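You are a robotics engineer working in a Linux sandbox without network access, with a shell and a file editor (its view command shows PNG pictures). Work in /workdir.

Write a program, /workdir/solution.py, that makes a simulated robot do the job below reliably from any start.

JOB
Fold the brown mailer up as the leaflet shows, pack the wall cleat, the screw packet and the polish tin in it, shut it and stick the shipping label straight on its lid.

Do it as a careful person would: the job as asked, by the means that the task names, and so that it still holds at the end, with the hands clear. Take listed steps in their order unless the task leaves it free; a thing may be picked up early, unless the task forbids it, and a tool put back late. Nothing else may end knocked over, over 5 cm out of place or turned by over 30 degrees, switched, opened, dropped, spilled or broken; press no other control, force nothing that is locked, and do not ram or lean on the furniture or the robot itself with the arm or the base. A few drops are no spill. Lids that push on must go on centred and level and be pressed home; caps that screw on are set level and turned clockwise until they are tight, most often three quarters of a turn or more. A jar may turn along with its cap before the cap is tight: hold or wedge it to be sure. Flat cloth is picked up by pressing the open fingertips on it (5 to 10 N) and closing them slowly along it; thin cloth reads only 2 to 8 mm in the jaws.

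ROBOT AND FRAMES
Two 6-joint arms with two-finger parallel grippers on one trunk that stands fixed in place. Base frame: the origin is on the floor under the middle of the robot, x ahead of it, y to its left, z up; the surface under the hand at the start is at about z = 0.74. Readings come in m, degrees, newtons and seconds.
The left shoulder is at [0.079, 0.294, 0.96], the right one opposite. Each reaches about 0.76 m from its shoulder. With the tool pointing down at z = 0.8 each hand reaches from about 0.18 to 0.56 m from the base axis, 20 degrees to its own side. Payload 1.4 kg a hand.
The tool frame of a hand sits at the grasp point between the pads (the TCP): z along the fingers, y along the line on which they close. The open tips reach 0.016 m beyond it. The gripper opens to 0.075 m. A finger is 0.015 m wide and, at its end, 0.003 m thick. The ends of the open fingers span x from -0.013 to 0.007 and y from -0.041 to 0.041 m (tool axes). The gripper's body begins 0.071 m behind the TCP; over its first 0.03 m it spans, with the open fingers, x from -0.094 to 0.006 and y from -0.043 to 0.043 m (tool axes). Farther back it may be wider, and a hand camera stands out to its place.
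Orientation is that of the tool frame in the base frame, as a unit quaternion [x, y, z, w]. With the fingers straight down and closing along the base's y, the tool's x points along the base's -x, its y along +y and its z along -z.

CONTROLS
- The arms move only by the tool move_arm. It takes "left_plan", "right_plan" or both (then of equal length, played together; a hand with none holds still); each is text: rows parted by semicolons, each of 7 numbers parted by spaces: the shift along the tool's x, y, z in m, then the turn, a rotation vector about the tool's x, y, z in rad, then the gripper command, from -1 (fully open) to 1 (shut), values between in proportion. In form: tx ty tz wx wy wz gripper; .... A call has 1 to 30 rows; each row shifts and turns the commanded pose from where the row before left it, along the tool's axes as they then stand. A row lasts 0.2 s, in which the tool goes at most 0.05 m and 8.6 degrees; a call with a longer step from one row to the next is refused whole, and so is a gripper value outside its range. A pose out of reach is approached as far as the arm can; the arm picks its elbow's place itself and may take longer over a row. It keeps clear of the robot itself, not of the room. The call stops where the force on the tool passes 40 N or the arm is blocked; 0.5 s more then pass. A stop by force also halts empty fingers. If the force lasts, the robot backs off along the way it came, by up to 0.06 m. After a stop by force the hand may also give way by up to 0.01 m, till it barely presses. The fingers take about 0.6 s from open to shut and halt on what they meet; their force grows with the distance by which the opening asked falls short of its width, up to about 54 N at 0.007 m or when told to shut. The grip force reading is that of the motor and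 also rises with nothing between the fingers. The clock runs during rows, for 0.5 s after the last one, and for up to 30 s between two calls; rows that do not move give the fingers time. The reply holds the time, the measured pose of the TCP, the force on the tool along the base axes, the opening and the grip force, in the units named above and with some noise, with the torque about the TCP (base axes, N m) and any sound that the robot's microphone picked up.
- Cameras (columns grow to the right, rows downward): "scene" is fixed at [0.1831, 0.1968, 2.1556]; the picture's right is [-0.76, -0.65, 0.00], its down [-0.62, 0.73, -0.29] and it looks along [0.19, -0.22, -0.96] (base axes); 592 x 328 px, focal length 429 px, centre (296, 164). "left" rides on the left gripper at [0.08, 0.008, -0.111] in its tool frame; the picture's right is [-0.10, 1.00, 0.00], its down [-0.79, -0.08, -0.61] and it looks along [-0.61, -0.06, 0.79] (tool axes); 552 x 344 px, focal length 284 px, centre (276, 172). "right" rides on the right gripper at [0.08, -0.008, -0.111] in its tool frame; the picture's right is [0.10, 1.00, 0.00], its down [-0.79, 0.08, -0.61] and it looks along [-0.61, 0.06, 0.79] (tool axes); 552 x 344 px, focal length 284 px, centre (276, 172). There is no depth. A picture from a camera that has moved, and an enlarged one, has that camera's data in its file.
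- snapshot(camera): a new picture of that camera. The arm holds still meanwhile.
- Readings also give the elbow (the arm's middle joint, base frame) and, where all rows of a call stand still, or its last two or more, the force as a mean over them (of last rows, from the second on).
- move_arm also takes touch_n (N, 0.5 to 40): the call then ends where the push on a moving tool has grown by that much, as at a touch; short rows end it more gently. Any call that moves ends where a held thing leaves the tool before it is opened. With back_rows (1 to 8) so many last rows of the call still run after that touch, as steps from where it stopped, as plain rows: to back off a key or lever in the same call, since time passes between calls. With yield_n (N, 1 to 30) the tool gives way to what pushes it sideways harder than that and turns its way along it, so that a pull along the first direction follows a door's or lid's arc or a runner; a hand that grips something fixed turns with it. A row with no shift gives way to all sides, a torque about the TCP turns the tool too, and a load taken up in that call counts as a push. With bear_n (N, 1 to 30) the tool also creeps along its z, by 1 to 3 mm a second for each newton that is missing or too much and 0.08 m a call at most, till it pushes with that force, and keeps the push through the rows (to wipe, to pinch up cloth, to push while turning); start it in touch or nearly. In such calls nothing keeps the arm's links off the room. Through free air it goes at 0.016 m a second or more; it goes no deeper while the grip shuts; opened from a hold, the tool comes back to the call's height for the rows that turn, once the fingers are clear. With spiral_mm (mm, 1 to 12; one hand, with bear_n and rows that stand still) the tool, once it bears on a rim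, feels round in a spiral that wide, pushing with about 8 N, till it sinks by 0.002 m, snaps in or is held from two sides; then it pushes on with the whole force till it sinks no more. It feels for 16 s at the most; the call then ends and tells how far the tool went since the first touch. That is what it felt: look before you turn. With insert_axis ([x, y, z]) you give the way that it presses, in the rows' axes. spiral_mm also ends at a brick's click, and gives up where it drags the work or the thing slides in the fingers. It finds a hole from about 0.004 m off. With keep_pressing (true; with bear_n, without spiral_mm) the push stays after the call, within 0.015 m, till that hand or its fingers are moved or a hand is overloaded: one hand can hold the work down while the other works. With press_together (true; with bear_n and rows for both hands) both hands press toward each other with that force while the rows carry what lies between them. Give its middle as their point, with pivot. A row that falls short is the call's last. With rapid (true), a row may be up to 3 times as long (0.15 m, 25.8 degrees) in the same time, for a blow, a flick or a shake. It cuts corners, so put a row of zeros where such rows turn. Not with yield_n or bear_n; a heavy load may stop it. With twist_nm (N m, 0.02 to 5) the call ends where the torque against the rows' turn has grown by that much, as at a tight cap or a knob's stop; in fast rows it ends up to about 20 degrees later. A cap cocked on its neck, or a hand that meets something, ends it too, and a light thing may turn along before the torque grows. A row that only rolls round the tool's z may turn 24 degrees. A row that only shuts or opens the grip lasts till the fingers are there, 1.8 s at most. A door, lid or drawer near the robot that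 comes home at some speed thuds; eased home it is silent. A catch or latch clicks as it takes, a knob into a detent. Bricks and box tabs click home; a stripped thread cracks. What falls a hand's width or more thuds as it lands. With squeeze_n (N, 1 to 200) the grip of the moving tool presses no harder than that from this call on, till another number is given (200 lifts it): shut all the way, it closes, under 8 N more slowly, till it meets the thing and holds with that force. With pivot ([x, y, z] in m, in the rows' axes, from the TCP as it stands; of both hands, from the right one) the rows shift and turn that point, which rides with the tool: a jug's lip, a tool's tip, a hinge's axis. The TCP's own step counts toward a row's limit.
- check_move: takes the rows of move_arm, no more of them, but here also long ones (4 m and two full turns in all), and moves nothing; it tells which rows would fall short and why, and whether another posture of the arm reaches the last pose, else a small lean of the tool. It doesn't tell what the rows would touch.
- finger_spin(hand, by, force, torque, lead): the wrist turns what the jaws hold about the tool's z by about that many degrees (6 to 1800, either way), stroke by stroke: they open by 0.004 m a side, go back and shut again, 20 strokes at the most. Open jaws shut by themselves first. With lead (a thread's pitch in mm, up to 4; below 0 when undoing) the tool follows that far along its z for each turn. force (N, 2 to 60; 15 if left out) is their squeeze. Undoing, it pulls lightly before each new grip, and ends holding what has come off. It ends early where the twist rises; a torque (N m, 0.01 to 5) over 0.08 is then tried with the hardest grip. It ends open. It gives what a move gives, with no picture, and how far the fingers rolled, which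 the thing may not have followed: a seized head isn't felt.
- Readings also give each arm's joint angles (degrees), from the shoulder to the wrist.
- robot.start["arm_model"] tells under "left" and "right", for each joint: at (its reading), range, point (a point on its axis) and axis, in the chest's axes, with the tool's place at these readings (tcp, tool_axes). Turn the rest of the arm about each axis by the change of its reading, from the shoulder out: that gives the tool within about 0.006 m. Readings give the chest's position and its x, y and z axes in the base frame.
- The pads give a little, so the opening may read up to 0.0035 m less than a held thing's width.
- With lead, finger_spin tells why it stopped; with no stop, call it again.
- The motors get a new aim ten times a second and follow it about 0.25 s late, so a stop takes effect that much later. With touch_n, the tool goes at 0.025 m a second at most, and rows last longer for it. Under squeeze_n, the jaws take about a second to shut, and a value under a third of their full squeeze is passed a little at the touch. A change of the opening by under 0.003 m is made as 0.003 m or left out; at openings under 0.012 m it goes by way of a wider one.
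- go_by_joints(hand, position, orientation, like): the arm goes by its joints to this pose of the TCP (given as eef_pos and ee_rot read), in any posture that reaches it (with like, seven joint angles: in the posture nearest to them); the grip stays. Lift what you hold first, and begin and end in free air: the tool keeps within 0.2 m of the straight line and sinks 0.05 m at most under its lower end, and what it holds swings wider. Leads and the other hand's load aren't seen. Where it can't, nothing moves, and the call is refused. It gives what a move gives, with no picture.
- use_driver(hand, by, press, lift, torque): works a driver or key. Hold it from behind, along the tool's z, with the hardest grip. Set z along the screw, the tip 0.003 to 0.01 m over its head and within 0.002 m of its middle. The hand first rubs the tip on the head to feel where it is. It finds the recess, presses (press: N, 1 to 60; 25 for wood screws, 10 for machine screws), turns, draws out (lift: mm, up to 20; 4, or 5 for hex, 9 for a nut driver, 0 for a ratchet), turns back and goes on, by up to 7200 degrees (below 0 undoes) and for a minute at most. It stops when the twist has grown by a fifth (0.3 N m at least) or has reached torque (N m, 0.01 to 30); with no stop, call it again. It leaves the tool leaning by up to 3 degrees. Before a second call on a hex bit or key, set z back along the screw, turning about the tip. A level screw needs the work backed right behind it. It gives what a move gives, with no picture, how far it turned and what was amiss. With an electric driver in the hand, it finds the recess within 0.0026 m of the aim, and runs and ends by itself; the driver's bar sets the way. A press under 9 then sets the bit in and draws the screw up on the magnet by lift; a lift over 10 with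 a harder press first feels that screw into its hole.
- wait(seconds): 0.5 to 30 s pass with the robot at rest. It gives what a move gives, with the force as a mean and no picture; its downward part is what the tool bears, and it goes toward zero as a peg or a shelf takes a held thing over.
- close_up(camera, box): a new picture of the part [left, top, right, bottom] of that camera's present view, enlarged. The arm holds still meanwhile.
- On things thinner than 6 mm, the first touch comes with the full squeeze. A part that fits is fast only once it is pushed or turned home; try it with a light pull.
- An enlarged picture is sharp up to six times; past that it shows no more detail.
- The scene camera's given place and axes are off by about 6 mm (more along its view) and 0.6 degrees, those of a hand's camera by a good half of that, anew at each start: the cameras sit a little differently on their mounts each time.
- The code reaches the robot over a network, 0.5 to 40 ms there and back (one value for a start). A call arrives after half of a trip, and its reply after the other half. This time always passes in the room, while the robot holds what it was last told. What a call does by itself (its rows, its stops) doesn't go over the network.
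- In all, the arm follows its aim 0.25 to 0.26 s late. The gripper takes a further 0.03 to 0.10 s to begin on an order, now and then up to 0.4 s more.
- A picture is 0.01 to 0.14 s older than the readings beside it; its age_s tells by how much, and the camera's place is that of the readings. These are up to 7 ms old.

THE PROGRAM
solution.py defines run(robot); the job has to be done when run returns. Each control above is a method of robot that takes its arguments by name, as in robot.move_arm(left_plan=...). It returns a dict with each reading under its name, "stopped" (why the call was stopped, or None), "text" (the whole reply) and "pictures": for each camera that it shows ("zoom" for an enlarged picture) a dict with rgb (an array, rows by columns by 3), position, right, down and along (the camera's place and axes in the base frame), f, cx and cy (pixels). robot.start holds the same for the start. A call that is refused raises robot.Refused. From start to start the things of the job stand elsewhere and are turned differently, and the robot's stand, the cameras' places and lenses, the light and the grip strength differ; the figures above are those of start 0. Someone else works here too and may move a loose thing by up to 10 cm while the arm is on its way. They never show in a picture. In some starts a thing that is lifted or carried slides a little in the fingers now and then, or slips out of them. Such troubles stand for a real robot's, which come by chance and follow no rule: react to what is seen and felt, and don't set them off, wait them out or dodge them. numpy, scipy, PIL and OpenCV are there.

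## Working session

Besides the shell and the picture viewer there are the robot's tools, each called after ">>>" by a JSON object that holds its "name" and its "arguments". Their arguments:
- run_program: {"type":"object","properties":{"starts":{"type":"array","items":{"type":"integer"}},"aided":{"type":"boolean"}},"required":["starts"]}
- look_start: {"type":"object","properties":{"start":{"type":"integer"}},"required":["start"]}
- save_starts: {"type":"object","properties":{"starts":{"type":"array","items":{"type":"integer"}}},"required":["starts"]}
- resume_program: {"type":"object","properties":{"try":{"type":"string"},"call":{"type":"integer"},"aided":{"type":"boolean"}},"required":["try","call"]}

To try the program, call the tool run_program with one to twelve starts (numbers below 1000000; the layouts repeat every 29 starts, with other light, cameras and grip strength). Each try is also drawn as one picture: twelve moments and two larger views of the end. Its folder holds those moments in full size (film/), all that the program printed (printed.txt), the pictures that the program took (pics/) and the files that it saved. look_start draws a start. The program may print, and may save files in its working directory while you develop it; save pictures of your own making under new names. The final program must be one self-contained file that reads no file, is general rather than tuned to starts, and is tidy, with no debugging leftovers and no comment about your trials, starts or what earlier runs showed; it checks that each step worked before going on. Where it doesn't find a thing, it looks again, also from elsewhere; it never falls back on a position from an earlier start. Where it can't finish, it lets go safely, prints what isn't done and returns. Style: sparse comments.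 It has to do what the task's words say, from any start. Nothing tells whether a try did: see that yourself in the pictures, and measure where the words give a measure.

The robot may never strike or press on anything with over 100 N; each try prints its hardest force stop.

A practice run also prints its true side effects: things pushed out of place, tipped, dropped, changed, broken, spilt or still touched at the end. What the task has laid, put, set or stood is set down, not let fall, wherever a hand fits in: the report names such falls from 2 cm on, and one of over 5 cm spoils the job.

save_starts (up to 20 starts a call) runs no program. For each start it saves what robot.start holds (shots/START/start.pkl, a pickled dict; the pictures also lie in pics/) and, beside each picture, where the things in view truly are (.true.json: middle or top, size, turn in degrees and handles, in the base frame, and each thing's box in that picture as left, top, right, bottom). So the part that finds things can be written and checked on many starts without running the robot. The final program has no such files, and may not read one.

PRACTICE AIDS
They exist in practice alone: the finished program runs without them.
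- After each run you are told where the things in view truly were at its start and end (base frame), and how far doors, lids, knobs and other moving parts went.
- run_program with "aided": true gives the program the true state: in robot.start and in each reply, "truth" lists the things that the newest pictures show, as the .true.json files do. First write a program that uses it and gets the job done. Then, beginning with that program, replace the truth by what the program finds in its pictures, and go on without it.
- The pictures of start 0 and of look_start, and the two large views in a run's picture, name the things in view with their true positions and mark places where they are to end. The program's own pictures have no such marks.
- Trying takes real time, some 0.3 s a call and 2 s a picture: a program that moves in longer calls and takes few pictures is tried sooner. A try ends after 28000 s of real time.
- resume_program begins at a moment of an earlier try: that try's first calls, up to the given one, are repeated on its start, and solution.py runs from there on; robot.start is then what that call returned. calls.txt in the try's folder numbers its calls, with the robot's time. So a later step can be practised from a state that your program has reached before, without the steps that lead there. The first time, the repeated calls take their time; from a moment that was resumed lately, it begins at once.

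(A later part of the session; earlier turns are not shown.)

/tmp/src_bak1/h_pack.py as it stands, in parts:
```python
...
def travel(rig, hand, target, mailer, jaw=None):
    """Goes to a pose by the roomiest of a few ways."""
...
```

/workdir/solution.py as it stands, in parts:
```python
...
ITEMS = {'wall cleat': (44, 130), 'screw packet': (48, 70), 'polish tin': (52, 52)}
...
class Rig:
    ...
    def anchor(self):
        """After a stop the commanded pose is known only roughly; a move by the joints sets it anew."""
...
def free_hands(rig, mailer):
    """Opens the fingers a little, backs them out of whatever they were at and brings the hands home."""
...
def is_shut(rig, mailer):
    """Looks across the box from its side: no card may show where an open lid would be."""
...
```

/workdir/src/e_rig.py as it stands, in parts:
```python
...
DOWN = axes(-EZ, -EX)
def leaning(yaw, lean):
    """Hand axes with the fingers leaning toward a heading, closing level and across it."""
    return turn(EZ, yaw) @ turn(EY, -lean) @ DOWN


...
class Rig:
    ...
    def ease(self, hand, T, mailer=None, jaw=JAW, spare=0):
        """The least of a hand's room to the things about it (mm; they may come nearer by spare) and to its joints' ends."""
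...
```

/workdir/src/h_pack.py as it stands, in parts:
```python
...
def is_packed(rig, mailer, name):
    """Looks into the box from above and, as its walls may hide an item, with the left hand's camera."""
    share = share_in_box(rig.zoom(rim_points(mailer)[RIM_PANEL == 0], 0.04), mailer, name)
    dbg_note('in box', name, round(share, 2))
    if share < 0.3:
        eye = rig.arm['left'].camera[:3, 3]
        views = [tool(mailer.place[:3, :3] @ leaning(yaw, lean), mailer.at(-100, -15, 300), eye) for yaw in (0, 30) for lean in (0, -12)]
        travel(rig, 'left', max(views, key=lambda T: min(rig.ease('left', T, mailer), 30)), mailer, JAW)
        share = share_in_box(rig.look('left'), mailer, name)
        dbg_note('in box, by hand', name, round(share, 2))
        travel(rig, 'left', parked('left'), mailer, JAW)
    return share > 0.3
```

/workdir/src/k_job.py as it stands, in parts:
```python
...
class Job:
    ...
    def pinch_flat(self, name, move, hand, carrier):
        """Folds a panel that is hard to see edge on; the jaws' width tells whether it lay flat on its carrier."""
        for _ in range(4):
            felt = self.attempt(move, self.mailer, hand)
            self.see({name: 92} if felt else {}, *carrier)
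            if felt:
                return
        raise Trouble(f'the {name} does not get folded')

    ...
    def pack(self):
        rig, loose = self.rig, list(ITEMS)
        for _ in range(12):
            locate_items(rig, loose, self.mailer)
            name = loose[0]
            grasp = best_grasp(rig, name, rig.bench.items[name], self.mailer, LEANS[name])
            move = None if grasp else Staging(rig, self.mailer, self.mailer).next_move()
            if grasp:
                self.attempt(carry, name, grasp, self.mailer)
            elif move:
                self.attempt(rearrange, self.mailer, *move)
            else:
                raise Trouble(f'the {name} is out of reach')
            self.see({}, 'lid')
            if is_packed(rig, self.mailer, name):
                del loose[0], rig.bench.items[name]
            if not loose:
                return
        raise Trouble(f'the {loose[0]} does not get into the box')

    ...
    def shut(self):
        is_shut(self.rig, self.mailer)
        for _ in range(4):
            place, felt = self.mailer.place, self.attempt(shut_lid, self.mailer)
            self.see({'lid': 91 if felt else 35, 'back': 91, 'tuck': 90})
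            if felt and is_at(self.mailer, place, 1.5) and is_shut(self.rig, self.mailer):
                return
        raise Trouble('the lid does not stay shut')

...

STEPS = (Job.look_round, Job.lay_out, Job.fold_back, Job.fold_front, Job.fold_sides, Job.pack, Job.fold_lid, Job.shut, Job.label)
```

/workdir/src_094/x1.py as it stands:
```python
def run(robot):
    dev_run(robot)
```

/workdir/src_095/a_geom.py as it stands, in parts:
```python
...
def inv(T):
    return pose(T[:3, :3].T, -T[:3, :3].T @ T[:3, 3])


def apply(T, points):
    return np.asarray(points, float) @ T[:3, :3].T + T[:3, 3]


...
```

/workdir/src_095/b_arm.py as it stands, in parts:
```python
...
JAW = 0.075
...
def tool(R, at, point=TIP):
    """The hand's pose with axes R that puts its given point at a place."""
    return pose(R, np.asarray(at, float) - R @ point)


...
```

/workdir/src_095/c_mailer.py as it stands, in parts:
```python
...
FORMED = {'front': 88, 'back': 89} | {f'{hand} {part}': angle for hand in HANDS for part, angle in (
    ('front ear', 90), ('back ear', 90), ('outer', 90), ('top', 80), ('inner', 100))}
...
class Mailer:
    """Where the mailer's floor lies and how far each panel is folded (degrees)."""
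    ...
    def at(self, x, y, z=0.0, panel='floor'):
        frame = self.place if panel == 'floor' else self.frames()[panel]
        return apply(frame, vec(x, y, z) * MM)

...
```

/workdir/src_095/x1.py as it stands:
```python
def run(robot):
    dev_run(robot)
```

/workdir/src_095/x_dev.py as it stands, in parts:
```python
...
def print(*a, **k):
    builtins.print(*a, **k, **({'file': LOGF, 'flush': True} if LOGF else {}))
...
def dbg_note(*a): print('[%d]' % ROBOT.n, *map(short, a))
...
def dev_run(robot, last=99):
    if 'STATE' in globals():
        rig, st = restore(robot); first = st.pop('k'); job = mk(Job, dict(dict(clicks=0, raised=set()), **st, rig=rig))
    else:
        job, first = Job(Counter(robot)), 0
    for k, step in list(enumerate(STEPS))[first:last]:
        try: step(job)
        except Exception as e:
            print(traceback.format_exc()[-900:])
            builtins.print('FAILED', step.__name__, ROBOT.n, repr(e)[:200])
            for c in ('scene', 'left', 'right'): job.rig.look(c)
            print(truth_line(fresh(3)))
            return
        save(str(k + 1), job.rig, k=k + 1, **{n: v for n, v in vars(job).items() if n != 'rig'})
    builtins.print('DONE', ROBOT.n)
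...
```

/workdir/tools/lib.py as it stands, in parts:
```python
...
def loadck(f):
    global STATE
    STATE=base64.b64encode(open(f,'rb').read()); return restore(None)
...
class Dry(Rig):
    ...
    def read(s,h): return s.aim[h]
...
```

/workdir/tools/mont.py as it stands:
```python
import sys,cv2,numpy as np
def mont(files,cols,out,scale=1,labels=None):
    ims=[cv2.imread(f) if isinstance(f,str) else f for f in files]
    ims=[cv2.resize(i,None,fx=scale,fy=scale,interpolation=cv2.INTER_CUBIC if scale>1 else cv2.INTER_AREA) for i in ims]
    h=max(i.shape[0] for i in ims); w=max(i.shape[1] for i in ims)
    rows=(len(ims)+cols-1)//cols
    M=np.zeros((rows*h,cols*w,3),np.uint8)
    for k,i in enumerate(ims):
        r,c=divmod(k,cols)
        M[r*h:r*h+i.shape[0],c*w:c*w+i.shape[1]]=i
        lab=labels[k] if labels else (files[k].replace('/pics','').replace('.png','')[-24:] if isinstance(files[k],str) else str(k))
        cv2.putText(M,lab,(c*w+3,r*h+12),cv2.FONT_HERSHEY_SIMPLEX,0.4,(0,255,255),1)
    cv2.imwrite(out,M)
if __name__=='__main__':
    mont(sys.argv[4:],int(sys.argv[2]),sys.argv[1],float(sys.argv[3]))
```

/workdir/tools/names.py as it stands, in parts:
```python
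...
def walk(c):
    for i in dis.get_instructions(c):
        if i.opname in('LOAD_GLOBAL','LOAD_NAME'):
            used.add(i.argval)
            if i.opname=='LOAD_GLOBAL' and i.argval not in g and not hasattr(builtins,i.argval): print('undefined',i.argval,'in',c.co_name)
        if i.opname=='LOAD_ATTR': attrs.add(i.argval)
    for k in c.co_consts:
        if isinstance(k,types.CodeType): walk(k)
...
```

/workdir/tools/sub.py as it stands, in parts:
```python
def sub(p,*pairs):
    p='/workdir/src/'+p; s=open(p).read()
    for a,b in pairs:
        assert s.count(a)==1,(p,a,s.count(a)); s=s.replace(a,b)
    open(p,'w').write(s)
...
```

```bash
cd /workdir && cat src/i_shut.py src/j_label.py
```

```text
# ---------------------------------------------------------------- shutting

def grip_front(side):
    R = side.facing(40, 0, 88)
    side.go((side.tip(R, 130, -75, 130), 0.04), side.tip(R, 85, -66, 95))
    side.go(side.tip(R, 50, -65.6, 45), step=0.02, rest=1)
    side.go((side.tip(R, 50, -65.6, 45), 0), rest=4)
    expect_layers(side, 1, 'the front wall')


def crease_tuck(rig, mailer):
    """Holds the tuck and swings the lid back under it, which folds it further than the wrist could."""
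    side, other = Side(rig, mailer, 'right'), Side(rig, mailer, 'left')
    grip_front(other)
    anchor = rig.goal('left')

    def pinch(lid, tuck, u=24, y=287, jaw=0):
        bent = Side(rig, mailer.folded({'lid': lid, 'tuck': tuck}), 'right')
        return astride(bent, 'tuck', u, y, 1.5 + jaw / 2, 1.5 - jaw / 2, 35)

    def bend(*stages):
        pushes = [mailer.way(0, cosd(lid), sind(lid)) * force for lid, _, force in stages]
        rig.move({'right': [rig.arm['right'].pushing(pinch(*stage[:2])[0], push) for stage, push in zip(stages, pushes)],
                  'left': [rig.arm['left'].pushing(anchor, -push) for push in pushes]}, step=0.01, swing=5, rest=1)
        dbl(stages[-1], side, other)

    start = max(mailer.angles['lid'], 0) + 2, mailer.angles['tuck']
    side.go(pinch(*start, 135, 305, 55))
    side.go(pinch(*start, 70, 292, 55), pinch(*start, jaw=55), step=0.025, rest=1)
    side.go(pinch(*start), rest=4)
    expect_layers(side, 1, 'the tuck')
    bend((-5, 25, 0), (-12, 55, 1.5), (-22, 85, 2.5))
    bend((-35, 105, 3), (-45, 125, 3.5))
    bend((-52, 135, 4), (-57, 140, 4))
    rig.pause(SETTING)
    expect_layers(side, 1, 'the tuck')
    bend((-45, 127, 2), (-30, 110, 1), (-15, 95, 0), (-3, 84, -0.5))
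    rig.pause(4)
    side.go(pinch(-3, 84, jaw=22), rest=2)
    side.go(pinch(-3, 84, 55, 342, 22), step=0.02)
    let_go(other, 0.035, 0.07)
    rig.move({hand: [parked(hand)] for hand in HANDS})


def shut_lid(rig, mailer):
    """The left hand brings the lid down from behind; the right one blocks the box, then keeps the tuck in."""
    left, right = Side(rig, mailer, 'left'), Side(rig, mailer, 'right')
    extra = {hand: np.zeros(3) for hand in HANDS}
    held = {}

    def on_lid(lid, force, r=88):
        R = left.facing(np.interp(lid, (-20, 50), (32, 36)), np.interp(lid, (-20, 50), (8, -8)), 88)
        T = tool(R, mailer.folded({'lid': lid}).at(-10, 134.5 + r, -3, 'lid'))
        return T, mailer.way(0, -cosd(lid), -sind(lid)) * force

    def in_front(y, z, force=0, u=0):
        return right.tip(right.facing(3, 44, 88), u, y, z), mailer.way(0, force)

    def follow(**paths):
        """Plays the paths, then makes up for what the soft wrists give."""
        for _ in range(3):
            rig.move({hand: [shifted(rig.arm[hand].pushing(*stage), extra[hand]) for stage in path]
                      for hand, path in paths.items()}, step=0.008, rest=2)
            held.update({hand: path[-1] for hand, path in paths.items()})
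            if rig.force('left')[2] > 14:
                raise Trouble('the lid is blocked')
            off = {hand: apply(T, TIP) - apply(rig.where(hand), TIP) for hand, (T, _) in held.items()}
            if max(map(norm, off.values())) < 4 * MM:
                break
            for hand in held:
                extra[hand] += 0.8 * off[hand]
            paths = {hand: [stage] for hand, stage in held.items()}
        dbl('', right, left, extra)

    start = on_lid(-40, 0, 100)[0]
    rig.move({'left': [(shifted(start, mailer.way(-140, -20, 40) * MM), 0), shifted(start, EZ * 0.02), start],
              'right': [(in_front(-90, 130, u=160)[0], 0), in_front(-90, 90)[0], in_front(-88, 50, u=-8)[0]]}, rest=1)
    extra['right'] = settle(rig, 'right', in_front(-81, 47, u=-8)[0], 0, 3 * MM)
    follow(left=[on_lid(-20, 0, 105), on_lid(0, 1, 105), on_lid(20, 1.5, 100), on_lid(35, 2, 94), on_lid(52, 2.5)],
           right=[in_front(-73, 47, u=-8)])
    rig.pause(5)
    follow(right=[in_front(-80, 58), in_front(-95, 85), in_front(-95, 120), in_front(-72, 158)])
    follow(right=[in_front(-60, 135), in_front(-48, 107, 3)])
    follow(left=[on_lid(63, 3)], right=[in_front(-52, 87, 3)])
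    follow(left=[on_lid(76, 3)], right=[in_front(-62, 85, 1.5)])
    right.go(in_front(-85, 105, u=45)[0], step=0.012)
    left.go(*[shifted(rig.arm['left'].pushing(*on_lid(*stage)), extra['left']) for stage in ((83, 4), (92, 8))], step=0.006)
    if apply(rig.where('left'), TIP)[2] > TABLE + 0.078:
        raise Trouble('the lid does not go all the way down')
    withdraw(rig, 'right')
    rig.pause(SETTING)
    dbl('', right, left, extra)
    withdraw(rig, 'left')


def is_shut(rig, mailer):
    """Looks across the box from its side: no card may show where an open lid would be."""
    travel(rig, 'left', tool(leaning(-70, 15), mailer.at(-285, -70, 275), rig.arm['left'].camera[:3, 3]), None, JAW)
    view = rig.look('left')
    travel(rig, 'left', parked('left'))
    shows = [np.mean(card_evidence(view, np.array([mailer.folded({'lid': lid}).at(u, y, 0, 'lid') for u in (72, 86)
                                                   for y in (230, 242, 254)])) > 0) for lid in (0, 20, 40, 55, 70)]
    dbg_note('lid shows', *shows)
    return max(shows) < 0.6


# ---------------------------------------------------------------- labelling

LABEL_SPOT = pose(None, vec(20, 0, 69.5) * MM)
FOLD = -16.7  # where the label's free end bends (mm from its middle)
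CREEP = 6 * MM  # how far the label's edge slides on before it sticks


class Pinch:
    """How the right hand holds the label's near end: its roll and sideways lean, and how deep the jaws take it (mm)."""

    def __init__(self, roll, lean):
        self.roll, self.lean, self.depth = roll, lean, 15

    def at(self, frame, slope, y, z, off=0):
        """The pose with the fingers sloping down toward a label's far end, their tips off mm above a place."""
        R = frame[:3, :3] @ turn(EX, 90 - slope) @ turn(EY, self.lean) @ turn(EZ, self.roll) @ axes(-EZ, -EY)
        place = vec(np.clip(0.8 * self.lean, -28, 28), y + off * sind(slope), z + off * cosd(slope))
        return tool(R, apply(frame, place * MM))

    def lifting(self, label, slope):
        """Poses and jaw widths with which the lower finger lifts the label's free end until the jaws hold it."""
        wide = min((self.depth * sind(slope) + 10) / cosd(slope) + 2, 74)
        shallow = min(self.depth, (wide * cosd(slope) - 10) / sind(slope))  # keeps the upper finger off the feeder

        def jaws(share, jaw, off, back=0):
            angle, depth = slope * share, np.interp(share, (0.35, 0.8), (shallow, self.depth))
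            y, z = vec(FOLD - back, 0) + (50 + FOLD) * vec(-cosd(angle), sind(angle)) + depth * vec(cosd(slope), -sind(slope))
            return self.at(label, slope, y, z, off * cosd(slope) + jaw / 2), jaw * MM

        return ([jaws(0, wide, 0, 8 + shallow * cosd(slope)), jaws(0, wide, 0)]
                + [jaws(share, np.interp(share, (0.4, 1), (wide, 12)), 3) for share in np.linspace(0.125, 1, 8)]
                + [jaws(1, jaw, 2.4) for jaw in (8, 4, 0)])

    def bowed(self, frame, slope, share):
        """The pose that holds the label with its far end down, from flat (0) to just touching (1)."""
        low, free = vec(50 - FOLD, 0) + (50 + FOLD - self.depth) * vec(cosd(slope), sind(slope)), 100 - self.depth
        angle = np.interp(share, (0, 1), (np.degrees(np.arctan2(low[1], low[0])) + 2, hanging(slope)))
        reach = np.interp(share, (0, 0.5, 1), (norm(low), 0.3 * norm(low) + 0.7 * free, free))
        return self.at(frame, slope, 50 - reach * cosd(angle), reach * sind(angle))

    def leaving(self, frame, slope):
        return [self.at(frame, slope, y, z) for y, z in ((-42, 13), (-56, 10), (-70, 14), (-80, 45))]


def hanging(slope):
    return slope + 8 * cosd(slope)


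def thumb(rig, frame, right):
    """The roomiest pose in which the left hand holds the laid label down beside the right hand, and its room."""
    options = [tool(leaning(yaw, lean), apply(frame, vec(x, 28, 0) * MM), CORNER)
               for yaw in range(-120, 1, 20) for lean in (25, 40) for x in (0, -20, 20)]
    rooms = [min(rig.ease('left', T, None, 0), apart(rig, T, right) - 10, 30) for T in options]
    return options[int(np.argmax(rooms))], max(rooms)


def plan_label(rig, label, box, tried):
    """Chooses the pinch, the slopes to take and to lay the label at, its frame on the lid and the box's place."""
    def room(T, jaw, spare=0):
        return rig.ease('right', T, None, jaw, spare)

    takes = []
    for roll, lean, slope in itertools.product((90, -90), (0, 20, -20, -30, -40, -60), (35, 45, 55, 65, 70, 75)):
        pinch = Pinch(roll, lean)
        least = min(*[room(T, jaw, 12) for T, jaw in pinch.lifting(label, slope)[::3]],
                    room(shifted(pinch.bowed(label, slope, 1), EZ * 0.05), 0))
        if least > 9:
            takes.append((abs(slope - 42) + abs(lean) / 2 + 3 * max(20 - least, 0) + 12 * tried.count((roll, lean, slope)), pinch, slope))
    places = [(0, box)] + [(25 + abs(yaw + 90) / 4 + 100 * abs(y), on_table(x, box[1, 3] + y, yaw))
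                           for x in (0.38, 0.43) for y in (0, -0.05) for yaw in (-90, -70, -50, -110)]
    lays = [(cost + abs(slope - 45) + flip / 4, slope, LABEL_SPOT @ pose(turn(EZ, flip)), place)
            for cost, place in places for slope in (45, 55, 65, 75) for flip in (0, 180)]
    for (_, pinch, take), (_, lay, spot, place) in sorted(itertools.product(takes, lays), key=lambda p: p[0][0] + p[1][0]):
        frame = place @ spot
        low = pinch.bowed(frame, lay, 0)
        poses = [low, shifted(pinch.bowed(frame, lay, 1), EZ * 0.05)] + pinch.leaving(frame, lay)
        if all(room(T, 0.008) > 20 for T in poses) and thumb(rig, frame, low)[1] > 15:
            return pinch, take, lay, spot, place
    raise Trouble('the right hand cannot reach the label')


def take_label(rig, label, pinch, slope):
    """Peels the label off its feeder."""
    first, jaw = pinch.lifting(label, slope)[0]
    travel(rig, 'right', shifted(first, EZ * 0.04 - first[:3, 2] * 0.04), None, jaw)
    extra = settle(rig, 'right', shifted(first, EZ * 0.015), jaw, 3 * MM)
    seen, share = fit_label([rig.look('right')], label, vec(0.004, 0.004, 0.002, 0.005, 0.005, 0.02), (7, 4, 2, 1.5))
    dbg_note('close', share, gap(label, seen)[:3] * 1000, np.degrees(gap(label, seen)[3:]))
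    if share < 0.25:
        raise Trouble('the label is no longer where it was')
    if share > 0.5:
        label = label @ nudge(gap(label, seen) * (1, 1, 1, 0, 0, 1))
    path = pinch.lifting(label, slope)
    extra = settle(rig, 'right', path[0][0], jaw, 1.2 * MM, extra)
    dbg_label(rig, 'ready', label)
    path = [(shifted(T, extra), jaw) for T, jaw in path]
    rig.go('right', *path[1:6], step=0.003, rest=2)
    rig.go('right', *path[6:10], step=0.003, rest=2)
    try:
        rig.go('right', *path[10:], step=0.003, rest=2)
    except Trouble:
        rig.go('right', (rig.goal('right'), 0), rest=3)
    dbg_label(rig, 'pinched', label)
    if rig.width('right') > 8 * MM:
        raise Trouble('the label stands on edge between the jaws')
    rig.go('right', *[shifted(pinch.bowed(label, slope, share), extra) for share in (0.25, 0.5, 0.75, 1)], step=0.004, rest=1)
    rig.go('right', shifted(rig.goal('right'), EZ * 0.05), step=0.015)


def aim_label(rig, pinch, slope, frame):
    """Holds the label over a frame and sees how it sits in the jaws: the frame to steer by, or None where it does not show."""
    nominal = pinch.bowed(frame, slope, 1)
    travel(rig, 'right', shifted(nominal, EZ * 0.05))
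    settle(rig, 'right', shifted(nominal, EZ * 0.02), 0, MM)
    hangs = tool(frame[:3, :3] @ turn(EX, -hanging(slope)), apply(frame, EY * 0.05), EY * 0.05)
    guess = rig.where('right') @ inv(nominal) @ hangs
    for look in (lambda: rig.zoom(apply(guess, flat(rectangle(LABEL))), 0.04), lambda: rig.look('left')):
        view, sd = look(), vec(0.008, 0.012, 0.0001, 0.03, 0.002, 0.06)
        label, share = max((fit_label([view], guess @ pose(None, -EY * deeper), sd, (10, 6, 4, 2, 1.5)) for deeper in (0, 0.012)),
                           key=lambda fit: fit[1])
        slid = gap(guess, label)
        dbg_note('in hand', round(share, 2), slid[:3] * 1000, np.degrees(slid[3:]))
        if share > 0.55:
            pinch.depth = np.clip(pinch.depth - slid[1] / MM, 8, 32)
            return frame @ inv(nudge(slid * (1, 0, 0, 0, 0, 1)))
    return None


def hold_label(rig, frame):
    """Sets the left hand's fingertips on the laid part of the label."""
    T, _ = thumb(rig, frame, rig.where('right'))
    for above in (EZ * 0.02 - T[:3, 2] * 0.04, EZ * 0.02 + EY * 0.07):
        try:
            travel(rig, 'left', shifted(T, above), None, 0)
            rig.go('left', shifted(T, EZ * 0.012), step=0.015)
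            rig.go('left', rig.arm['left'].pushing(T, -EZ * 6), step=0.005, rest=3)
            return
        except Trouble as trouble:
            dbg_note('thumb failed', trouble)
            rig.go('left', shifted(rig.where('left'), EY * 0.06 + EZ * 0.02), step=0.02)


def lay_label(rig, pinch, slope, frame, aim):
    """Rolls the held label on to the lid from its far edge, holds it down and slides the fingers out."""
    aim = aim @ pose(None, -EY * CREEP)
    travel(rig, 'right', shifted(pinch.bowed(aim, slope, 1), EZ * 0.025))
    extra = settle(rig, 'right', shifted(pinch.bowed(aim, slope, 1), EZ * 0.012), 0, MM)
    rig.go('right', *[shifted(pinch.bowed(aim, slope, share), extra) for share in np.linspace(1, 0, 7)], step=0.004, rest=1)
    dbg_label(rig, 'laid', frame)
    hold_label(rig, frame)
    dbg_note('thumb', apply(inv(frame), apply(rig.where('left'), TIP)) * 1000, rig.force('left'))
    rig.go('right', (rig.goal('right'), 0.008), rest=3)
    rig.go('right', *[shifted(T, extra) for T in pinch.leaving(aim, slope)], step=0.004, rest=1)
    dbg_label(rig, 'left', frame)
    rig.go('left', shifted(rig.where('left'), EZ * 0.03), step=0.01)
    travel(rig, 'right', parked('right'), None, JAW)


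def press_lid(rig, mailer, points):
    """Presses on the shut lid at some points about the label's middle (mm)."""
    spots = [tool(leaning(-50, 20), apply(mailer.place @ LABEL_SPOT, vec(x, y, 0) * MM), CORNER) for x, y in points]
    travel(rig, 'left', shifted(spots[0], EZ * 0.04), None, 0)
    for T in spots:
        above = shifted(T, EZ * 0.012)
        rig.go('left', above, rig.arm['left'].pushing(T, -EZ * 7), step=0.008, rest=2)
        dbg_note('press', tipat(rig, mailer, 'left'), rig.force('left'))
        rig.go('left', above, step=0.01)
    rig.go('left', shifted(rig.goal('left'), EZ * 0.04))
    travel(rig, 'left', parked('left'), None, JAW)
```

```bash
cd /workdir && cat > /tmp/b2.py <<'EOF'
exec(open('/workdir/tools/lib.py').read())
R=[]
for d in sorted(glob.glob('/workdir/runs/095_start*')+glob.glob('/workdir/runs/088_start17')+glob.glob('/workdir/runs/087_start17')+glob.glob('/workdir/runs/08[78]_start3'),key=lambda d:int(d.split('start')[1])%29):
    if not os.path.exists(d+'/ck_1.pkl'): continue
    rig,st=loadck(d+'/ck_1.pkl'); R.append((rig,Mailer(st['stations'].packing,FORMED)))
res=[]
for yaw,lean,u,y,z in itertools.product((0,20,40,70),(0,10,20),(-60,-100,-140),(-15,-50,-90),(240,270,300)):
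    es=[]
    for rig,mailer in R:
        eye=rig.arm['left'].camera[:3,3]
        T=tool(mailer.place[:3,:3]@leaning(yaw,lean),mailer.at(u,y,z),eye)
        es.append(rig.ease('left',T,mailer))
        if es[-1]<10: break
    else:
        C=inv(T@rig.arm['left'].camera)
        P=apply(C,np.array([mailer.at(*p,16) for p in ((0,36),(-44,-14),(38,-25),(64,-25),(38,-51),(-79,-38),(-79,10),(-65,58),(65,58))]))
        px=P[:,:2]/P[:,2:]*284+(276,172)
        res.append((round(min(es)),yaw,lean,u,y,z,px.min(0).round(),px.max(0).round()))
for r in sorted(res,key=lambda r:r[7][1])[:25]: print(r)
EOF
python3 /tmp/b2.py
```

```text
(15, 0, 20, -100, -90, 300, array([ 320., -238.]), array([507.,  15.]))
(41, 0, 20, -100, -90, 270, array([ 324., -234.]), array([532.,  33.]))
(31, 0, 20, -100, -50, 270, array([ 279., -222.]), array([458.,  37.]))
(15, 0, 20, -100, -15, 270, array([ 221., -211.]), array([394.,  41.]))
(66, 0, 20, -140, -90, 300, array([ 319., -137.]), array([474.,  51.]))
(57, 0, 20, -100, -90, 240, array([ 329., -229.]), array([564.,  52.]))
(60, 0, 20, -140, -50, 300, array([ 281., -129.]), array([418.,  54.]))
(49, 0, 20, -100, -50, 240, array([ 280., -215.]), array([480.,  57.]))
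(35, 0, 20, -140, -15, 300, array([ 238., -123.]), array([370.,  58.]))
(15, 20, 20, -100, -50, 270, array([ 224., -197.]), array([406.,  60.]))
(33, 0, 20, -100, -15, 240, array([ 217., -204.]), array([409.,  61.]))
(77, 0, 20, -140, -90, 270, array([ 322., -125.]), array([492.,  68.]))
(38, 20, 20, -100, -90, 270, array([ 269., -168.]), array([455.,  68.]))
(22, 40, 20, -100, -90, 300, array([ 215., -147.]), array([380.,  69.]))
(68, 0, 20, -140, -50, 270, array([ 282., -117.]), array([431.,  72.]))
(26, 20, 20, -140, -50, 300, array([ 222., -115.]), array([366.,  72.]))
(30, 70, 20, -140, -90, 300, array([ 96., -94.]), array([262.,  73.]))
(33, 0, 20, -140, -15, 270, array([ 236., -109.]), array([379.,  75.]))
(63, 20, 20, -140, -90, 300, array([260., -97.]), array([407.,  79.]))
(12, 40, 20, -100, -90, 270, array([ 213., -135.]), array([389.,  86.]))
(68, 0, 20, -140, -90, 240, array([ 326., -111.]), array([514.,  87.]))
(49, 20, 20, -100, -90, 240, array([ 270., -157.]), array([472.,  87.]))
(15, 20, 20, -140, -50, 270, array([ 220., -101.]), array([374.,  90.]))
(13, 70, 20, -140, -90, 270, array([ 84., -79.]), array([262.,  90.]))
(68, 0, 20, -140, -50, 240, array([ 284., -101.]), array([447.,  91.]))
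```

```bash
cd /workdir && sed -i 's/itertools.product((0,20,40,70),(0,10,20),(-60,-100,-140),(-15,-50,-90),(240,270,300))/itertools.product((0,20,40),(0,5,10),(-140,-170,-200),(-15,-50,-90),(230,250,270,300))/; s/sorted(res,key=lambda r:r\[7\]\[1\])\[:25\]/sorted([r for r in res if r[6][1]>0 and r[0]>25],key=lambda r:(-r[3]\/r[5],r[7][1]))[:16]/' /tmp/b2.py && python3 /tmp/b2.py
```

```text
(43, 0, 5, -140, -50, 270, array([289.,   4.]), array([414., 150.]))
(33, 0, 5, -140, -15, 270, array([252.,   9.]), array([370., 152.]))
(31, 0, 0, -140, -90, 270, array([327.,  31.]), array([460., 172.]))
(47, 20, 5, -140, -90, 270, array([267.,  28.]), array([408., 172.]))
(29, 20, 0, -140, -90, 270, array([270.,  58.]), array([408., 197.]))
(60, 0, 5, -140, -90, 250, array([328.,   5.]), array([478., 158.]))
(49, 20, 10, -140, -90, 250, array([265.,   4.]), array([418., 159.]))
(56, 0, 5, -140, -50, 250, array([289.,  11.]), array([423., 161.]))
(33, 0, 5, -140, -15, 250, array([250.,  16.]), array([377., 164.]))
(45, 0, 0, -140, -90, 250, array([330.,  37.]), array([473., 183.]))
(50, 20, 5, -140, -90, 250, array([267.,  36.]), array([416., 184.]))
(39, 0, 0, -140, -50, 250, array([291.,  42.]), array([421., 186.]))
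(31, 0, 0, -140, -15, 250, array([254.,  47.]), array([376., 189.]))
(43, 20, 0, -140, -90, 250, array([269.,  65.]), array([416., 209.]))
(58, 0, 10, -170, -50, 300, array([287.,   1.]), array([397., 129.]))
(34, 0, 10, -170, -15, 300, array([255.,   5.]), array([359., 131.]))
```

```bash
cd /workdir && python3 - <<'EOF'
exec(open('/workdir/tools/sub.py').read())
sub('h_pack.py',
("""        eye = rig.arm['left'].camera[:3, 3]
        views = [tool(mailer.place[:3, :3] @ leaning(yaw, lean), mailer.at(-100, -15, 300), eye) for yaw in (0, 30) for lean in (0, -12)]
        travel(rig, 'left', max(views, key=lambda T: min(rig.ease('left', T, mailer), 30)), mailer, JAW)
""","""        eye = rig.arm['left'].camera[:3, 3]
        travel(rig, 'left', tool(mailer.place[:3, :3] @ DOWN, mailer.at(-140, -40, 255), eye), mailer, JAW)
"""),
("    if share < 0.3:\n","    if share < 0.3 or dbg_also(name):\n"))
EOF
cat >> src/x_dev.py <<'EOF'
def dbg_also(name): return name == 'polish tin'
EOF
grep -n "dbg\|dbl\|tipat\|fresh" src/[a-w]_*.py | grep -v "^[^:]*:[0-9]*: *dbg\w*(\|^[^:]*:[0-9]*: *dbl(" ; cat src/f_calib.py; cat tools/names.py
```

```text
src/h_pack.py:66:                dbg_spots = (a, b)
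src/h_pack.py:311:    if share < 0.3 or dbg_also(name):


# ---------------------------------------------------------------- getting one's bearings

def on_feeder(rig, spot, mailer):
    """Fits the label to the right hand's view of a spot; also the share of its edges that fit."""
    arm = rig.arm['right']
    yaw = np.degrees(np.arctan2(*(spot - arm.base)[1::-1]))
    poses = [tool(leaning(yaw + more, lean), spot, apply(arm.camera, (0, -0.07, 0.27)))
             for lean in (0, 10, -10, 20, 30) for more in (0, 30)]
    travel(rig, 'right', max(poses, key=lambda T: min(rig.ease('right', T, mailer), 40)), mailer)
    rig.pause(0.5)
    view, sd = rig.look('right'), vec(0.015, 0.015, 0.002, 0.008, 0.008, 0.15)
    label, share = max((fit_label([view], pose(turn(EZ, yaw), spot), sd, (20, 12, 6, 3, 2)) for yaw in range(-130, -49, 16)),
                       key=lambda fit: fit[1])
    dbg_note('label', share, spot * 1000, label[:3, 3] * 1000, heading(label), label[:2, 2] * 1000, fresh().get('shipping label', {}).get('centre'))
    return pose(turn(EZ, heading(label)), view.on_level(view.project(label[:3, 3]), FEEDER_TOP)), share


def locate_label(rig, mailer):
    """Looks closely where the label was last seen, then where other views suggest that it is."""
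    def spots():
        if rig.bench.label is not None:
            yield rig.bench.label[:3, 3]
        for aside in (vec(0, 0, 0), vec(0, 0.19, 0), vec(0.06, -0.06, 0)):
            for camera in ('scene', 'right'):
                travel(rig, 'right', shifted(parked('right'), aside), mailer, JAW)
                yield find_label(rig.look(camera), rig.bench)[:3, 3]

    for spot in spots():
        label, share = on_feeder(rig, spot, mailer)
        if 0.3 < share < 0.8 or share >= 0.8 and norm(label[:3, 3] - spot) > 0.02:
            label, share = on_feeder(rig, label[:3, 3], mailer)
        if share > 0.7:
            rig.bench.label = label
            return label
    raise Trouble('the label is not to be seen')


def survey(rig):
    """Finds the blank; returns it with the scene camera's pose relative to it, and that pose's information."""
    for aside in (vec(0, 0, 0), vec(-0.05, 0.03, 0)):
        rig.move({hand: [shifted(parked(hand), aside * (1, SIDE[hand], 1))] for hand in HANDS}, rest=1)
        view = rig.look('scene')
        mailer, score = find_mailer(view, Mailer(on_table(0.45, 0, 0)), range(-180, 180, 3))
        close = rig.zoom(rim_points(mailer))
        close.T = fit_flat([view], mailer, (5, 3, 2))[0]
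        T, info, count = fit_flat([close], mailer, (6, 3, 2, 2))
        dbg_note('survey', score, count)
        if score > 0.4 and count > 150:
            return mailer, inv(mailer.place) @ T, info
    raise Trouble('the flat mailer is not to be seen')


def weigh(info, play):
    """Whitening matrix for a pose measured with this information and some play."""
    covariance = np.linalg.inv(info + np.eye(6) * 1e-3) + np.diag(np.square(play))
    return np.linalg.cholesky(np.linalg.inv(covariance)).T


def sight_poses(hand, centre):
    s = SIDE[hand]
    for x, y, z, yaw, out, lean in ((0.00, 0.12, 0.15, 0, 0, 0), (0.00, 0.13, 0.07, -60, 0, -20),
                                    (0.06, 0.04, 0.10, -90, 25, 0), (-0.03, 0.02, 0.08, -40, 10, 25),
                                    (0.04, -0.03, 0.12, -45, 40, 0), (0.12, 0.10, 0.08, -10, 30, -20),
                                    (0.02, 0.10, 0.09, 35, 10, 0), (0.00, 0.06, 0.17, -20, 15, 10)):
        R = turn(EZ, s * yaw) @ turn(EY, -out) @ turn(EX, s * lean) @ DOWN
        yield tool(R, (centre[0] + x, centre[1] + s * y, TABLE + z))


def sightings(rig, hand, mailer):
    """Looks at the blank from several postures: joint readings with the camera's pose, and where the fingertips show."""
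    arm, shots, views = rig.arm[hand], [], []
    centre = np.clip(mailer.at(0, 60)[:2] - (0.05, 0), (0.33, -0.12), (0.38, 0.06))
    for target in sight_poses(hand, centre):
        if rig.ease(hand, target) < 20:
            continue
        rig.go(hand, target, rest=2)
        view = rig.look(hand)
        T, info, count = fit_flat([view], mailer, (30, 20, 12, 6, 3, 2))
        views.append(view)
        dbg_note('sight', hand, count)
        if count > 50:
            shots.append((arm.inverse(view.read)[0], inv(mailer.place) @ T, weigh(info, [1.2 * MM] * 3 + [0.005] * 3)))
    rig.go(hand, parked(hand))
    return shots, fingertips(views)


def calibrate(rig):
    """Fits joint offsets and camera mounts to pictures of the flat blank; returns it and whether all agrees."""
    mailer, scene, scene_info = survey(rig)
    shots, tips = zip(*[sightings(rig, hand, mailer) for hand in HANDS])
    scene_weight = weigh(scene_info, [0.2 * MM] * 3 + [0.0002] * 3)
    each_arm = [0.006] * 3 + [0.04] * 3 + [0.002, 0.003, 0.0015] + [0.0035, 0.0035, 0.006] + [0.005] * 3
    spread = np.r_[each_arm, each_arm, [0.006, 0.006, 0.01] + [0.007] * 3, [0.05] * 3]

    def take(x):
        for arm, part in zip(rig.arm.values(), (x[:15], x[15:30])):
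            arm.adjust(part[:6], part[6:9], part[9:])
        rig.scene.T = rig.scene.given @ nudge(x[30:36])
        return mailer.place @ nudge(vec(x[36], x[37], 0, 0, 0, x[38]))

    def misfit(x):
        place = take(x)
        r = [x / spread, scene_weight @ gap(place @ scene, rig.scene.T)]
        for arm, taken, spots in zip(rig.arm.values(), shots, tips):
            for q, seen, weight in taken:
                camera = shifted(arm.forward(q + arm.offset), arm.shift) @ arm.camera @ arm.mount
                r.append(weight @ gap(place @ seen, camera))
            d = apply(inv(arm.camera @ arm.mount), vec((5.5, -38.3, 15.5), (5.5, 38.3, 15.5)) * MM)
            r.append(((d[:, :2] / d[:, 2:] - spots) / 0.001).ravel())
        return np.concatenate(r)

    fit = least_squares(misfit, np.zeros(len(spread)), x_scale=spread, loss='soft_l1', f_scale=2)
    place = take(fit.x)
    mailer = observe(rig, Mailer(place))
    dbg_note('calib', [len(s) for s in shots], np.sqrt(np.mean(fit.fun ** 2)).round(2), np.degrees(fit.x[:6]), np.degrees(fit.x[15:21]), fit.x[6:9] * 1000, fit.x[21:24] * 1000, fit.x[30:36] * 1000)
    return mailer, min(map(len, shots)) >= 4 and np.mean(fit.fun ** 2) < 2 and norm(gap(place, mailer.place)[:3]) < 4 * MM
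import dis,sys,builtins,types,importlib.util,ast
p=sys.argv[1] if len(sys.argv)>1 else 'solution.py'
src=open(p).read(); g={'__name__':'x'}; exec(compile(src,p,'exec'),g)
used=set(); attrs=set()
def walk(c):
    for i in dis.get_instructions(c):
        if i.opname in('LOAD_GLOBAL','LOAD_NAME'):
            used.add(i.argval)
            if i.opname=='LOAD_GLOBAL' and i.argval not in g and not hasattr(builtins,i.argval): print('undefined',i.argval,'in',c.co_name)
        if i.opname=='LOAD_ATTR': attrs.add(i.argval)
    for k in c.co_consts:
        if isinstance(k,types.CodeType): walk(k)
walk(compile(src,p,'exec'))
print('unused',[n for n in g if n not in used and not n.startswith('__')])
for n in ast.walk(ast.parse(src)):
    if isinstance(n,ast.ClassDef):
        u=[f.name for f in n.body if isinstance(f,ast.FunctionDef) and f.name not in attrs and not f.name.startswith('__')]
        if u: print('unused methods',n.name,u)
```

```bash
cd /workdir && python3 - <<'EOF'
exec(open('/workdir/tools/sub.py').read())
sub('k_job.py',
("""        is_shut(self.rig, self.mailer)
        for _ in range(4):""","""        for _ in range(4):"""),
("""        rig, loose = self.rig, list(ITEMS)
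""","""        rig, loose = self.rig, [name for name in ITEMS if name in self.rig.bench.items]
"""),
("""STEPS = (Job.look_round, Job.lay_out, Job.fold_back, Job.fold_front, Job.fold_sides, Job.pack, Job.fold_lid, Job.shut, Job.label)
""","""# each step, what it does and how often it may be begun
STEPS = ((Job.look_round, 'finding the things', 2), (Job.lay_out, 'laying out the work', 2),
         (Job.fold_back, 'folding the back wall', 1), (Job.fold_front, 'folding the front wall', 1),
         (Job.fold_sides, 'rolling in the side walls', 1), (Job.pack, 'packing the three items', 2),
         (Job.fold_lid, 'folding the wings and the tuck', 1), (Job.shut, 'shutting the lid', 1),
         (Job.label, 'sticking on the label', 1))
"""))
sub('x_dev.py',("for k, step in list(enumerate(STEPS))","for k, (step, _, _) in list(enumerate(STEPS))"))
sub('j_label.py',("""        except Trouble as trouble:
            dbg_note('thumb failed', trouble)
""","""        except Trouble:
            dbg_note('thumb failed')
"""))
EOF
cat > src/y_run.py <<'EOF'


def run(robot):
    job = Job(robot)
    for count, (step, _, tries) in enumerate(STEPS):
        for _ in range(tries):
            try:
                step(job)
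                break
            except Exception as trouble:  # whatever went wrong, the hands have to let go
                print(f'Letting go, as {trouble}')
                free_hands(job.rig, job.mailer)
                job.rig.anchor()
        else:
            print('Not done: ' + ', '.join(what for _, what, _ in STEPS[count:]))
            return
    print('The mailer is folded, packed, shut and labelled.')
EOF
cat > tools/final.py <<'EOF'
import glob,os,re,ast,sys
os.chdir('/workdir')
src=''.join(open(f).read() for f in sorted(glob.glob('src/[a-w]_*.py'))+['src/y_run.py'])
src=''.join(l for l in src.splitlines(True) if not re.match(r'\s*(dbg\w*\(|dbl\(|dbg_\w+ = )',l))
src=re.sub(r' or dbg_also\(\w+\)','',src)
src=re.sub(r'\n{4,}','\n\n\n',src)
assert not re.search(r'dbg|dbl|tipat|fresh|truth',src)
tree=ast.parse(src)
for f in ast.walk(tree):
    if isinstance(f,ast.FunctionDef):
        st={n.id for n in ast.walk(f) if isinstance(n,ast.Name) and isinstance(n.ctx,ast.Store)}|{a.arg for a in f.args.args}|{h.name for h in ast.walk(f) if isinstance(h,ast.ExceptHandler) and h.name}
        ld={n.id for n in ast.walk(f) if isinstance(n,ast.Name) and isinstance(n.ctx,ast.Load)}
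        if st-ld-{'_','self'}: print('unused local in',f.name,st-ld-{'_','self'})
out=sys.argv[1] if len(sys.argv)>1 else 'solution.py'
open(out,'w').write(src); print(out,len(src.splitlines()),'lines; longest',max(map(len,src.splitlines())))
EOF
python3 tools/final.py /tmp/final.py && python3 tools/names.py /tmp/final.py; python3 tools/build.py src/x1.py; python3 tools/names.py
```

```text
unused local in rim_in_view {'view'}
/tmp/final.py 2495 lines; longest 149
unused ['run']
undefined STATE in restore
unused ['run']
```

>>> {"name": "run_program", "arguments": {"starts": [379,385,397,378,380,381,384,387,390,392,394,399], "aided": true}}

```text
start 379: the program ran to its end; ended at 782 s after 498 calls; force stops 0; side effects: none; picture: runs/096_start379/film.png
truly, at the start (base frame, m): brown mailer middle [0.412, -0.055, 0.741], turned -107.0 degrees; wall cleat middle [0.42, 0.284, 0.748], turned 93.0 degrees; brown mailer inside top [0.416, -0.056, 0.743], turned -107.0 degrees; screw packet middle [0.62, 0.156, 0.748], turned -73.0 degrees; polish tin middle [0.552, 0.317, 0.748], turned -98.0 degrees; shipping label middle [0.49, -0.423, 0.815], turned -54.0 degrees; brown mailer left front ear middle [0.355, 0.097, 0.741], turned to -0.0 degrees (shut 90.0, open 0.0); brown mailer right front ear middle [0.28, -0.15, 0.741], turned to -0.0 degrees (shut 90.0, open 0.0); brown mailer left inner wall middle [0.474, 0.149, 0.741], turned to 0.0 degrees (shut 90.0, open 0.0); brown mailer left wall top middle [0.463, 0.113, 0.741], turned to 0.0 degrees (shut 90.0, open 0.0); brown mailer right outer wall middle [0.372, -0.187, 0.741], turned to 0.0 degrees (shut 90.0, open 0.0); brown mailer front wall middle [0.317, -0.026, 0.741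], turned to 0.0 degrees (shut 90.0, open 0.0); brown mailer left outer wall middle [0.452, 0.077, 0.741], turned to 0.0 degrees (shut 90.0, open 0.0); brown mailer right wall top middle [0.361, -0.223, 0.741], turned to 0.0 degrees (shut 90.0, open 0.0); brown mailer right inner wall middle [0.35, -0.259, 0.741], turned to 0.0 degrees (shut 90.0, open 0.0); brown mailer right back ear middle [0.469, -0.208, 0.741], turned to 0.0 degrees (shut 90.0, open 0.0)
truly, at the end (base frame, m): brown mailer middle [0.378, -0.003, 0.741], turned -89.0 degrees; wall cleat middle [0.419, -0.001, 0.751], turned 1.0 degrees; brown mailer inside top [0.382, -0.003, 0.743], turned -89.0 degrees; screw packet middle [0.363, 0.042, 0.751], turned -178.0 degrees; polish tin middle [0.357, -0.04, 0.751], turned -96.0 degrees; shipping label middle [0.49, -0.423, 0.815], turned -54.0 degrees; brown mailer right lid wing middle [0.448, -0.119, 0.875], turned to 0.1 degrees (shut 90.0, open 0.0); brown mailer left lid wing middle [0.417, 0.089, 0.876], turned to 92.3 degrees (shut 90.0, open 0.0); brown mailer right wall top middle [0.38, -0.103, 0.811], turned to 80.4 degrees (shut 90.0, open 0.0); brown mailer left wall top middle [0.375, 0.097, 0.811], turned to 80.1 degrees (shut 90.0, open 0.0); brown mailer right outer wall middle [0.38, -0.106, 0.776], turned to 89.7 degrees (shut 90.0, open 0.0); brown mailer left outer wall middle [0.375, 0.101, 0.776], turned to 89.7 degrees (shut 90.0, open 0.0); brown mailer right inner wall middle [0.38, -0.099, 0.778], turned to 98.9 degrees (shut 90.0, open 0.0); brown mailer left inner wall middle [0.375, 0.093, 0.778], turned to 99.2 degrees (shut 90.0, open 0.0); label feeder middle [0.517, -0.404, 0.777], turned -54.0 degrees; brown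 mailer tuck flap middle [0.448, -0.001, 0.969], turned to 0.2 degrees (shut 90.0, open 0.0)
truly, parts that move: brown mailer left front ear turns from 90 (shut) to 0 (open) degrees: -0 at the start, -13.3 to 172 on the way, 89.6 at the end; brown mailer right front ear turns from 90 (shut) to 0 (open) degrees: -0 at the start, -13.3 to 172 on the way, 89.6 at the end; brown mailer left inner wall turns from 90 (shut) to 0 (open) degrees: 0 at the start, 0 to 104.6 on the way, 99.2 at the end; brown mailer left wall top turns from 90 (shut) to 0 (open) degrees: 0 at the start, -0.2 to 97.3 on the way, 80.1 at the end; brown mailer right outer wall turns from 90 (shut) to 0 (open) degrees: 0 at the start, 0 to 90.4 on the way, 89.7 at the end; brown mailer front wall turns from 90 (shut) to 0 (open) degrees: 0 at the start, 0 to 141.4 on the way, 89.4 at the end; brown mailer left outer wall turns from 90 (shut) to 0 (open) degrees: 0 at the start, 0 to 90.4 on the way, 89.7 at the end; brown mailer right wall top turns from 90 (shut) to 0 (open) degrees: 0 at the start, -0.4 to 80.6 on the way, 80.4 at the end
FAILED fold_lid 495 Trouble('the right wing does not get folded')

start 385: the program ran to its end; ended at 1041 s after 608 calls; force stops 0; side effects: none; picture: runs/096_start385/film.png
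truly, at the start (base frame, m): brown mailer middle [0.543, 0.027, 0.741], turned 131.0 degrees; wall cleat middle [0.387, 0.327, 0.748], turned 152.0 degrees; brown mailer inside top [0.54, 0.025, 0.743], turned 131.0 degrees; screw packet middle [0.661, 0.216, 0.748], turned -34.0 degrees; polish tin middle [0.506, 0.339, 0.748], turned 169.0 degrees; shipping label middle [0.537, -0.392, 0.815], turned -74.0 degrees; brown mailer tuck flap middle [0.32, -0.164, 0.741], turned to -0.0 degrees (shut 90.0, open 0.0); brown mailer lid middle [0.392, -0.102, 0.741], turned to 0.0 degrees (shut 90.0, open 0.0); brown mailer right lid wing middle [0.314, -0.014, 0.741], turned to 0.0 degrees (shut 90.0, open 0.0); brown mailer back wall middle [0.467, -0.038, 0.741], turned to -0.0 degrees (shut 90.0, open 0.0); brown mailer left lid wing middle [0.469, -0.192, 0.741], turned to 0.0 degrees (shut 90.0, open 0.0); brown mailer right back ear middle [0.383, 0.061, 0.741], turned to 0.0 degrees (shut 90.0, open 0.0); brown mailer left back ear middle [0.552, -0.135, 0.741], turned to 0.0 degrees (shut 90.0, open 0.0); brown mailer right outer wall middle [0.452, 0.132, 0.741], turned to 0.0 degrees (shut 90.0, open 0.0); brown mailer right wall top middle [0.428, 0.16, 0.741], turned to 0.0 degrees (shut 90.0, open 0.0); brown mailer right inner wall middle [0.403, 0.189, 0.741], turned to 0.0 degrees (shut 90.0, open 0.0)
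truly, at the end (base frame, m): shipping label middle [0.365, -0.018, 0.81], turned -86.0 degrees; brown mailer left wall top middle [0.355, 0.1, 0.811], turned to 79.6 degrees (shut 90.0, open 0.0); brown mailer right wall top middle [0.373, -0.099, 0.811], turned to 81.3 degrees (shut 90.0, open 0.0); brown mailer right front ear middle [0.337, -0.103, 0.775], turned to 89.6 degrees (shut 90.0, open 0.0); brown mailer left outer wall middle [0.355, 0.103, 0.776], turned to 89.7 degrees (shut 90.0, open 0.0); brown mailer left inner wall middle [0.356, 0.096, 0.778], turned to 99.7 degrees (shut 90.0, open 0.0); brown mailer left lid wing middle [0.357, 0.091, 0.782], turned to 92.4 degrees (shut 90.0, open 0.0); brown mailer right outer wall middle [0.373, -0.103, 0.776], turned to 89.7 degrees (shut 90.0, open 0.0); brown mailer right inner wall middle [0.373, -0.096, 0.778], turned to 98.0 degrees (shut 90.0, open 0.0); brown mailer right lid wing middle [0.372, -0.09, 0.782], turned to 92.8 degrees (shut 90.0, open 0.0); label feeder middle [0.569, -0.383, 0.777], turned -74.0 degrees; brown mailer lid middle [0.364, 0.0, 0.808], turned to 91.1 degrees (shut 90.0, open 0.0); brown mailer front wall middle [0.299, -0.005, 0.776], turned to 89.4 degrees (shut 90.0, open 0.0); brown mailer back wall middle [0.429, 0.006, 0.776], turned to 91.0 degrees (shut 90.0, open 0.0)
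truly, parts that move: brown mailer tuck flap turns from 90 (shut) to 0 (open) degrees: -0 at the start, -1.3 to 139.3 on the way, 88.8 at the end; brown mailer lid turns from 90 (shut) to 0 (open) degrees: 0 at the start, -53.2 to 91.1 on the way, 91.1 at the end; brown mailer right lid wing turns from 90 (shut) to 0 (open) degrees: 0 at the start, 0 to 172 on the way, 92.8 at the end; brown mailer back wall turns from 90 (shut) to 0 (open) degrees: -0 at the start, -0.1 to 92 on the way, 91 at the end; brown mailer left lid wing turns from 90 (shut) to 0 (open) degrees: 0 at the start, 0 to 172 on the way, 92.4 at the end; brown mailer right back ear turns from 90 (shut) to 0 (open) degrees: 0 at the start, 0 to 172 on the way, 89.6 at the end; brown mailer left back ear turns from 90 (shut) to 0 (open) degrees: 0 at the start, 0 to 172 on the way, 89.6 at the end; brown mailer right outer wall turns from 90 (shut) to 0 (open) degrees: 0 at the start, 0 to 90.4 on the way, 89.7 at the end
FAILED label 605 Trouble('the label does not lie straight on the lid')

start 397: the program ran to its end; ended at 977 s after 555 calls; force stops 0; side effects: none; picture: runs/096_start397/film.png
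truly, at the start (base frame, m): brown mailer middle [0.321, -0.055, 0.741], turned -95.0 degrees; wall cleat middle [0.297, 0.3, 0.748], turned -31.0 degrees; brown mailer inside top [0.325, -0.056, 0.743], turned -95.0 degrees; screw packet middle [0.604, 0.186, 0.748], turned -148.0 degrees; polish tin middle [0.421, 0.269, 0.748], turned 176.0 degrees; shipping label middle [0.31, -0.445, 0.815], turned -61.0 degrees; brown mailer right outer wall middle [0.309, -0.193, 0.741], turned to 0.0 degrees (shut 90.0, open 0.0); brown mailer right wall top middle [0.305, -0.231, 0.741], turned to 0.0 degrees (shut 90.0, open 0.0); brown mailer front wall middle [0.221, -0.047, 0.741], turned to 0.0 degrees (shut 90.0, open 0.0); brown mailer back wall middle [0.421, -0.064, 0.741], turned to -0.0 degrees (shut 90.0, open 0.0); brown mailer right front ear middle [0.211, -0.176, 0.741], turned to -0.0 degrees (shut 90.0, open 0.0); brown mailer right back ear middle [0.408, -0.193, 0.741], turned to 0.0 degrees (shut 90.0, open 0.0); brown mailer right inner wall middle [0.302, -0.268, 0.741], turned to 0.0 degrees (shut 90.0, open 0.0); brown mailer left outer wall middle [0.333, 0.082, 0.741], turned to 0.0 degrees (shut 90.0, open 0.0); brown mailer right lid wing middle [0.509, -0.19, 0.741], turned to 0.0 degrees (shut 90.0, open 0.0); brown mailer lid middle [0.518, -0.073, 0.741], turned to -0.0 degrees (shut 90.0, open 0.0)
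truly, at the end (base frame, m): brown mailer middle [0.431, -0.003, 0.741], turned -51.0 degrees; shipping label middle [0.442, -0.025, 0.81], turned -51.0 degrees; label feeder middle [0.339, -0.429, 0.777], turned -61.0 degrees; brown mailer left wall top middle [0.369, 0.075, 0.811], turned to 78.3 degrees (shut 90.0, open 0.0); brown mailer left outer wall middle [0.367, 0.077, 0.776], turned to 89.7 degrees (shut 90.0, open 0.0); brown mailer left inner wall middle [0.371, 0.072, 0.778], turned to 101.0 degrees (shut 90.0, open 0.0); brown mailer left lid wing middle [0.375, 0.068, 0.782], turned to 92.4 degrees (shut 90.0, open 0.0); brown mailer right front ear middle [0.465, -0.104, 0.775], turned to 89.6 degrees (shut 90.0, open 0.0); brown mailer front wall middle [0.38, -0.045, 0.776], turned to 89.4 degrees (shut 90.0, open 0.0); brown mailer tuck flap middle [0.382, -0.043, 0.775], turned to 88.6 degrees (shut 90.0, open 0.0); brown mailer right wall top middle [0.494, -0.082, 0.811], turned to 81.1 degrees (shut 90.0, open 0.0); fence lock lever middle [0.59, 0.51, 0.935], turned to -0.0 degrees (shut 0.0, open 75.0); brown mailer right lid wing middle [0.488, -0.074, 0.782], turned to 92.4 degrees (shut 90.0, open 0.0); brown mailer right outer wall middle [0.496, -0.084, 0.776], turned to 89.7 degrees (shut 90.0, open 0.0); brown mailer right inner wall middle [0.491, -0.079, 0.778], turned to 98.3 degrees (shut 90.0, open 0.0); brown mailer lid middle [0.432, -0.003, 0.808], turned to 91.1 degrees (shut 90.0, open 0.0)
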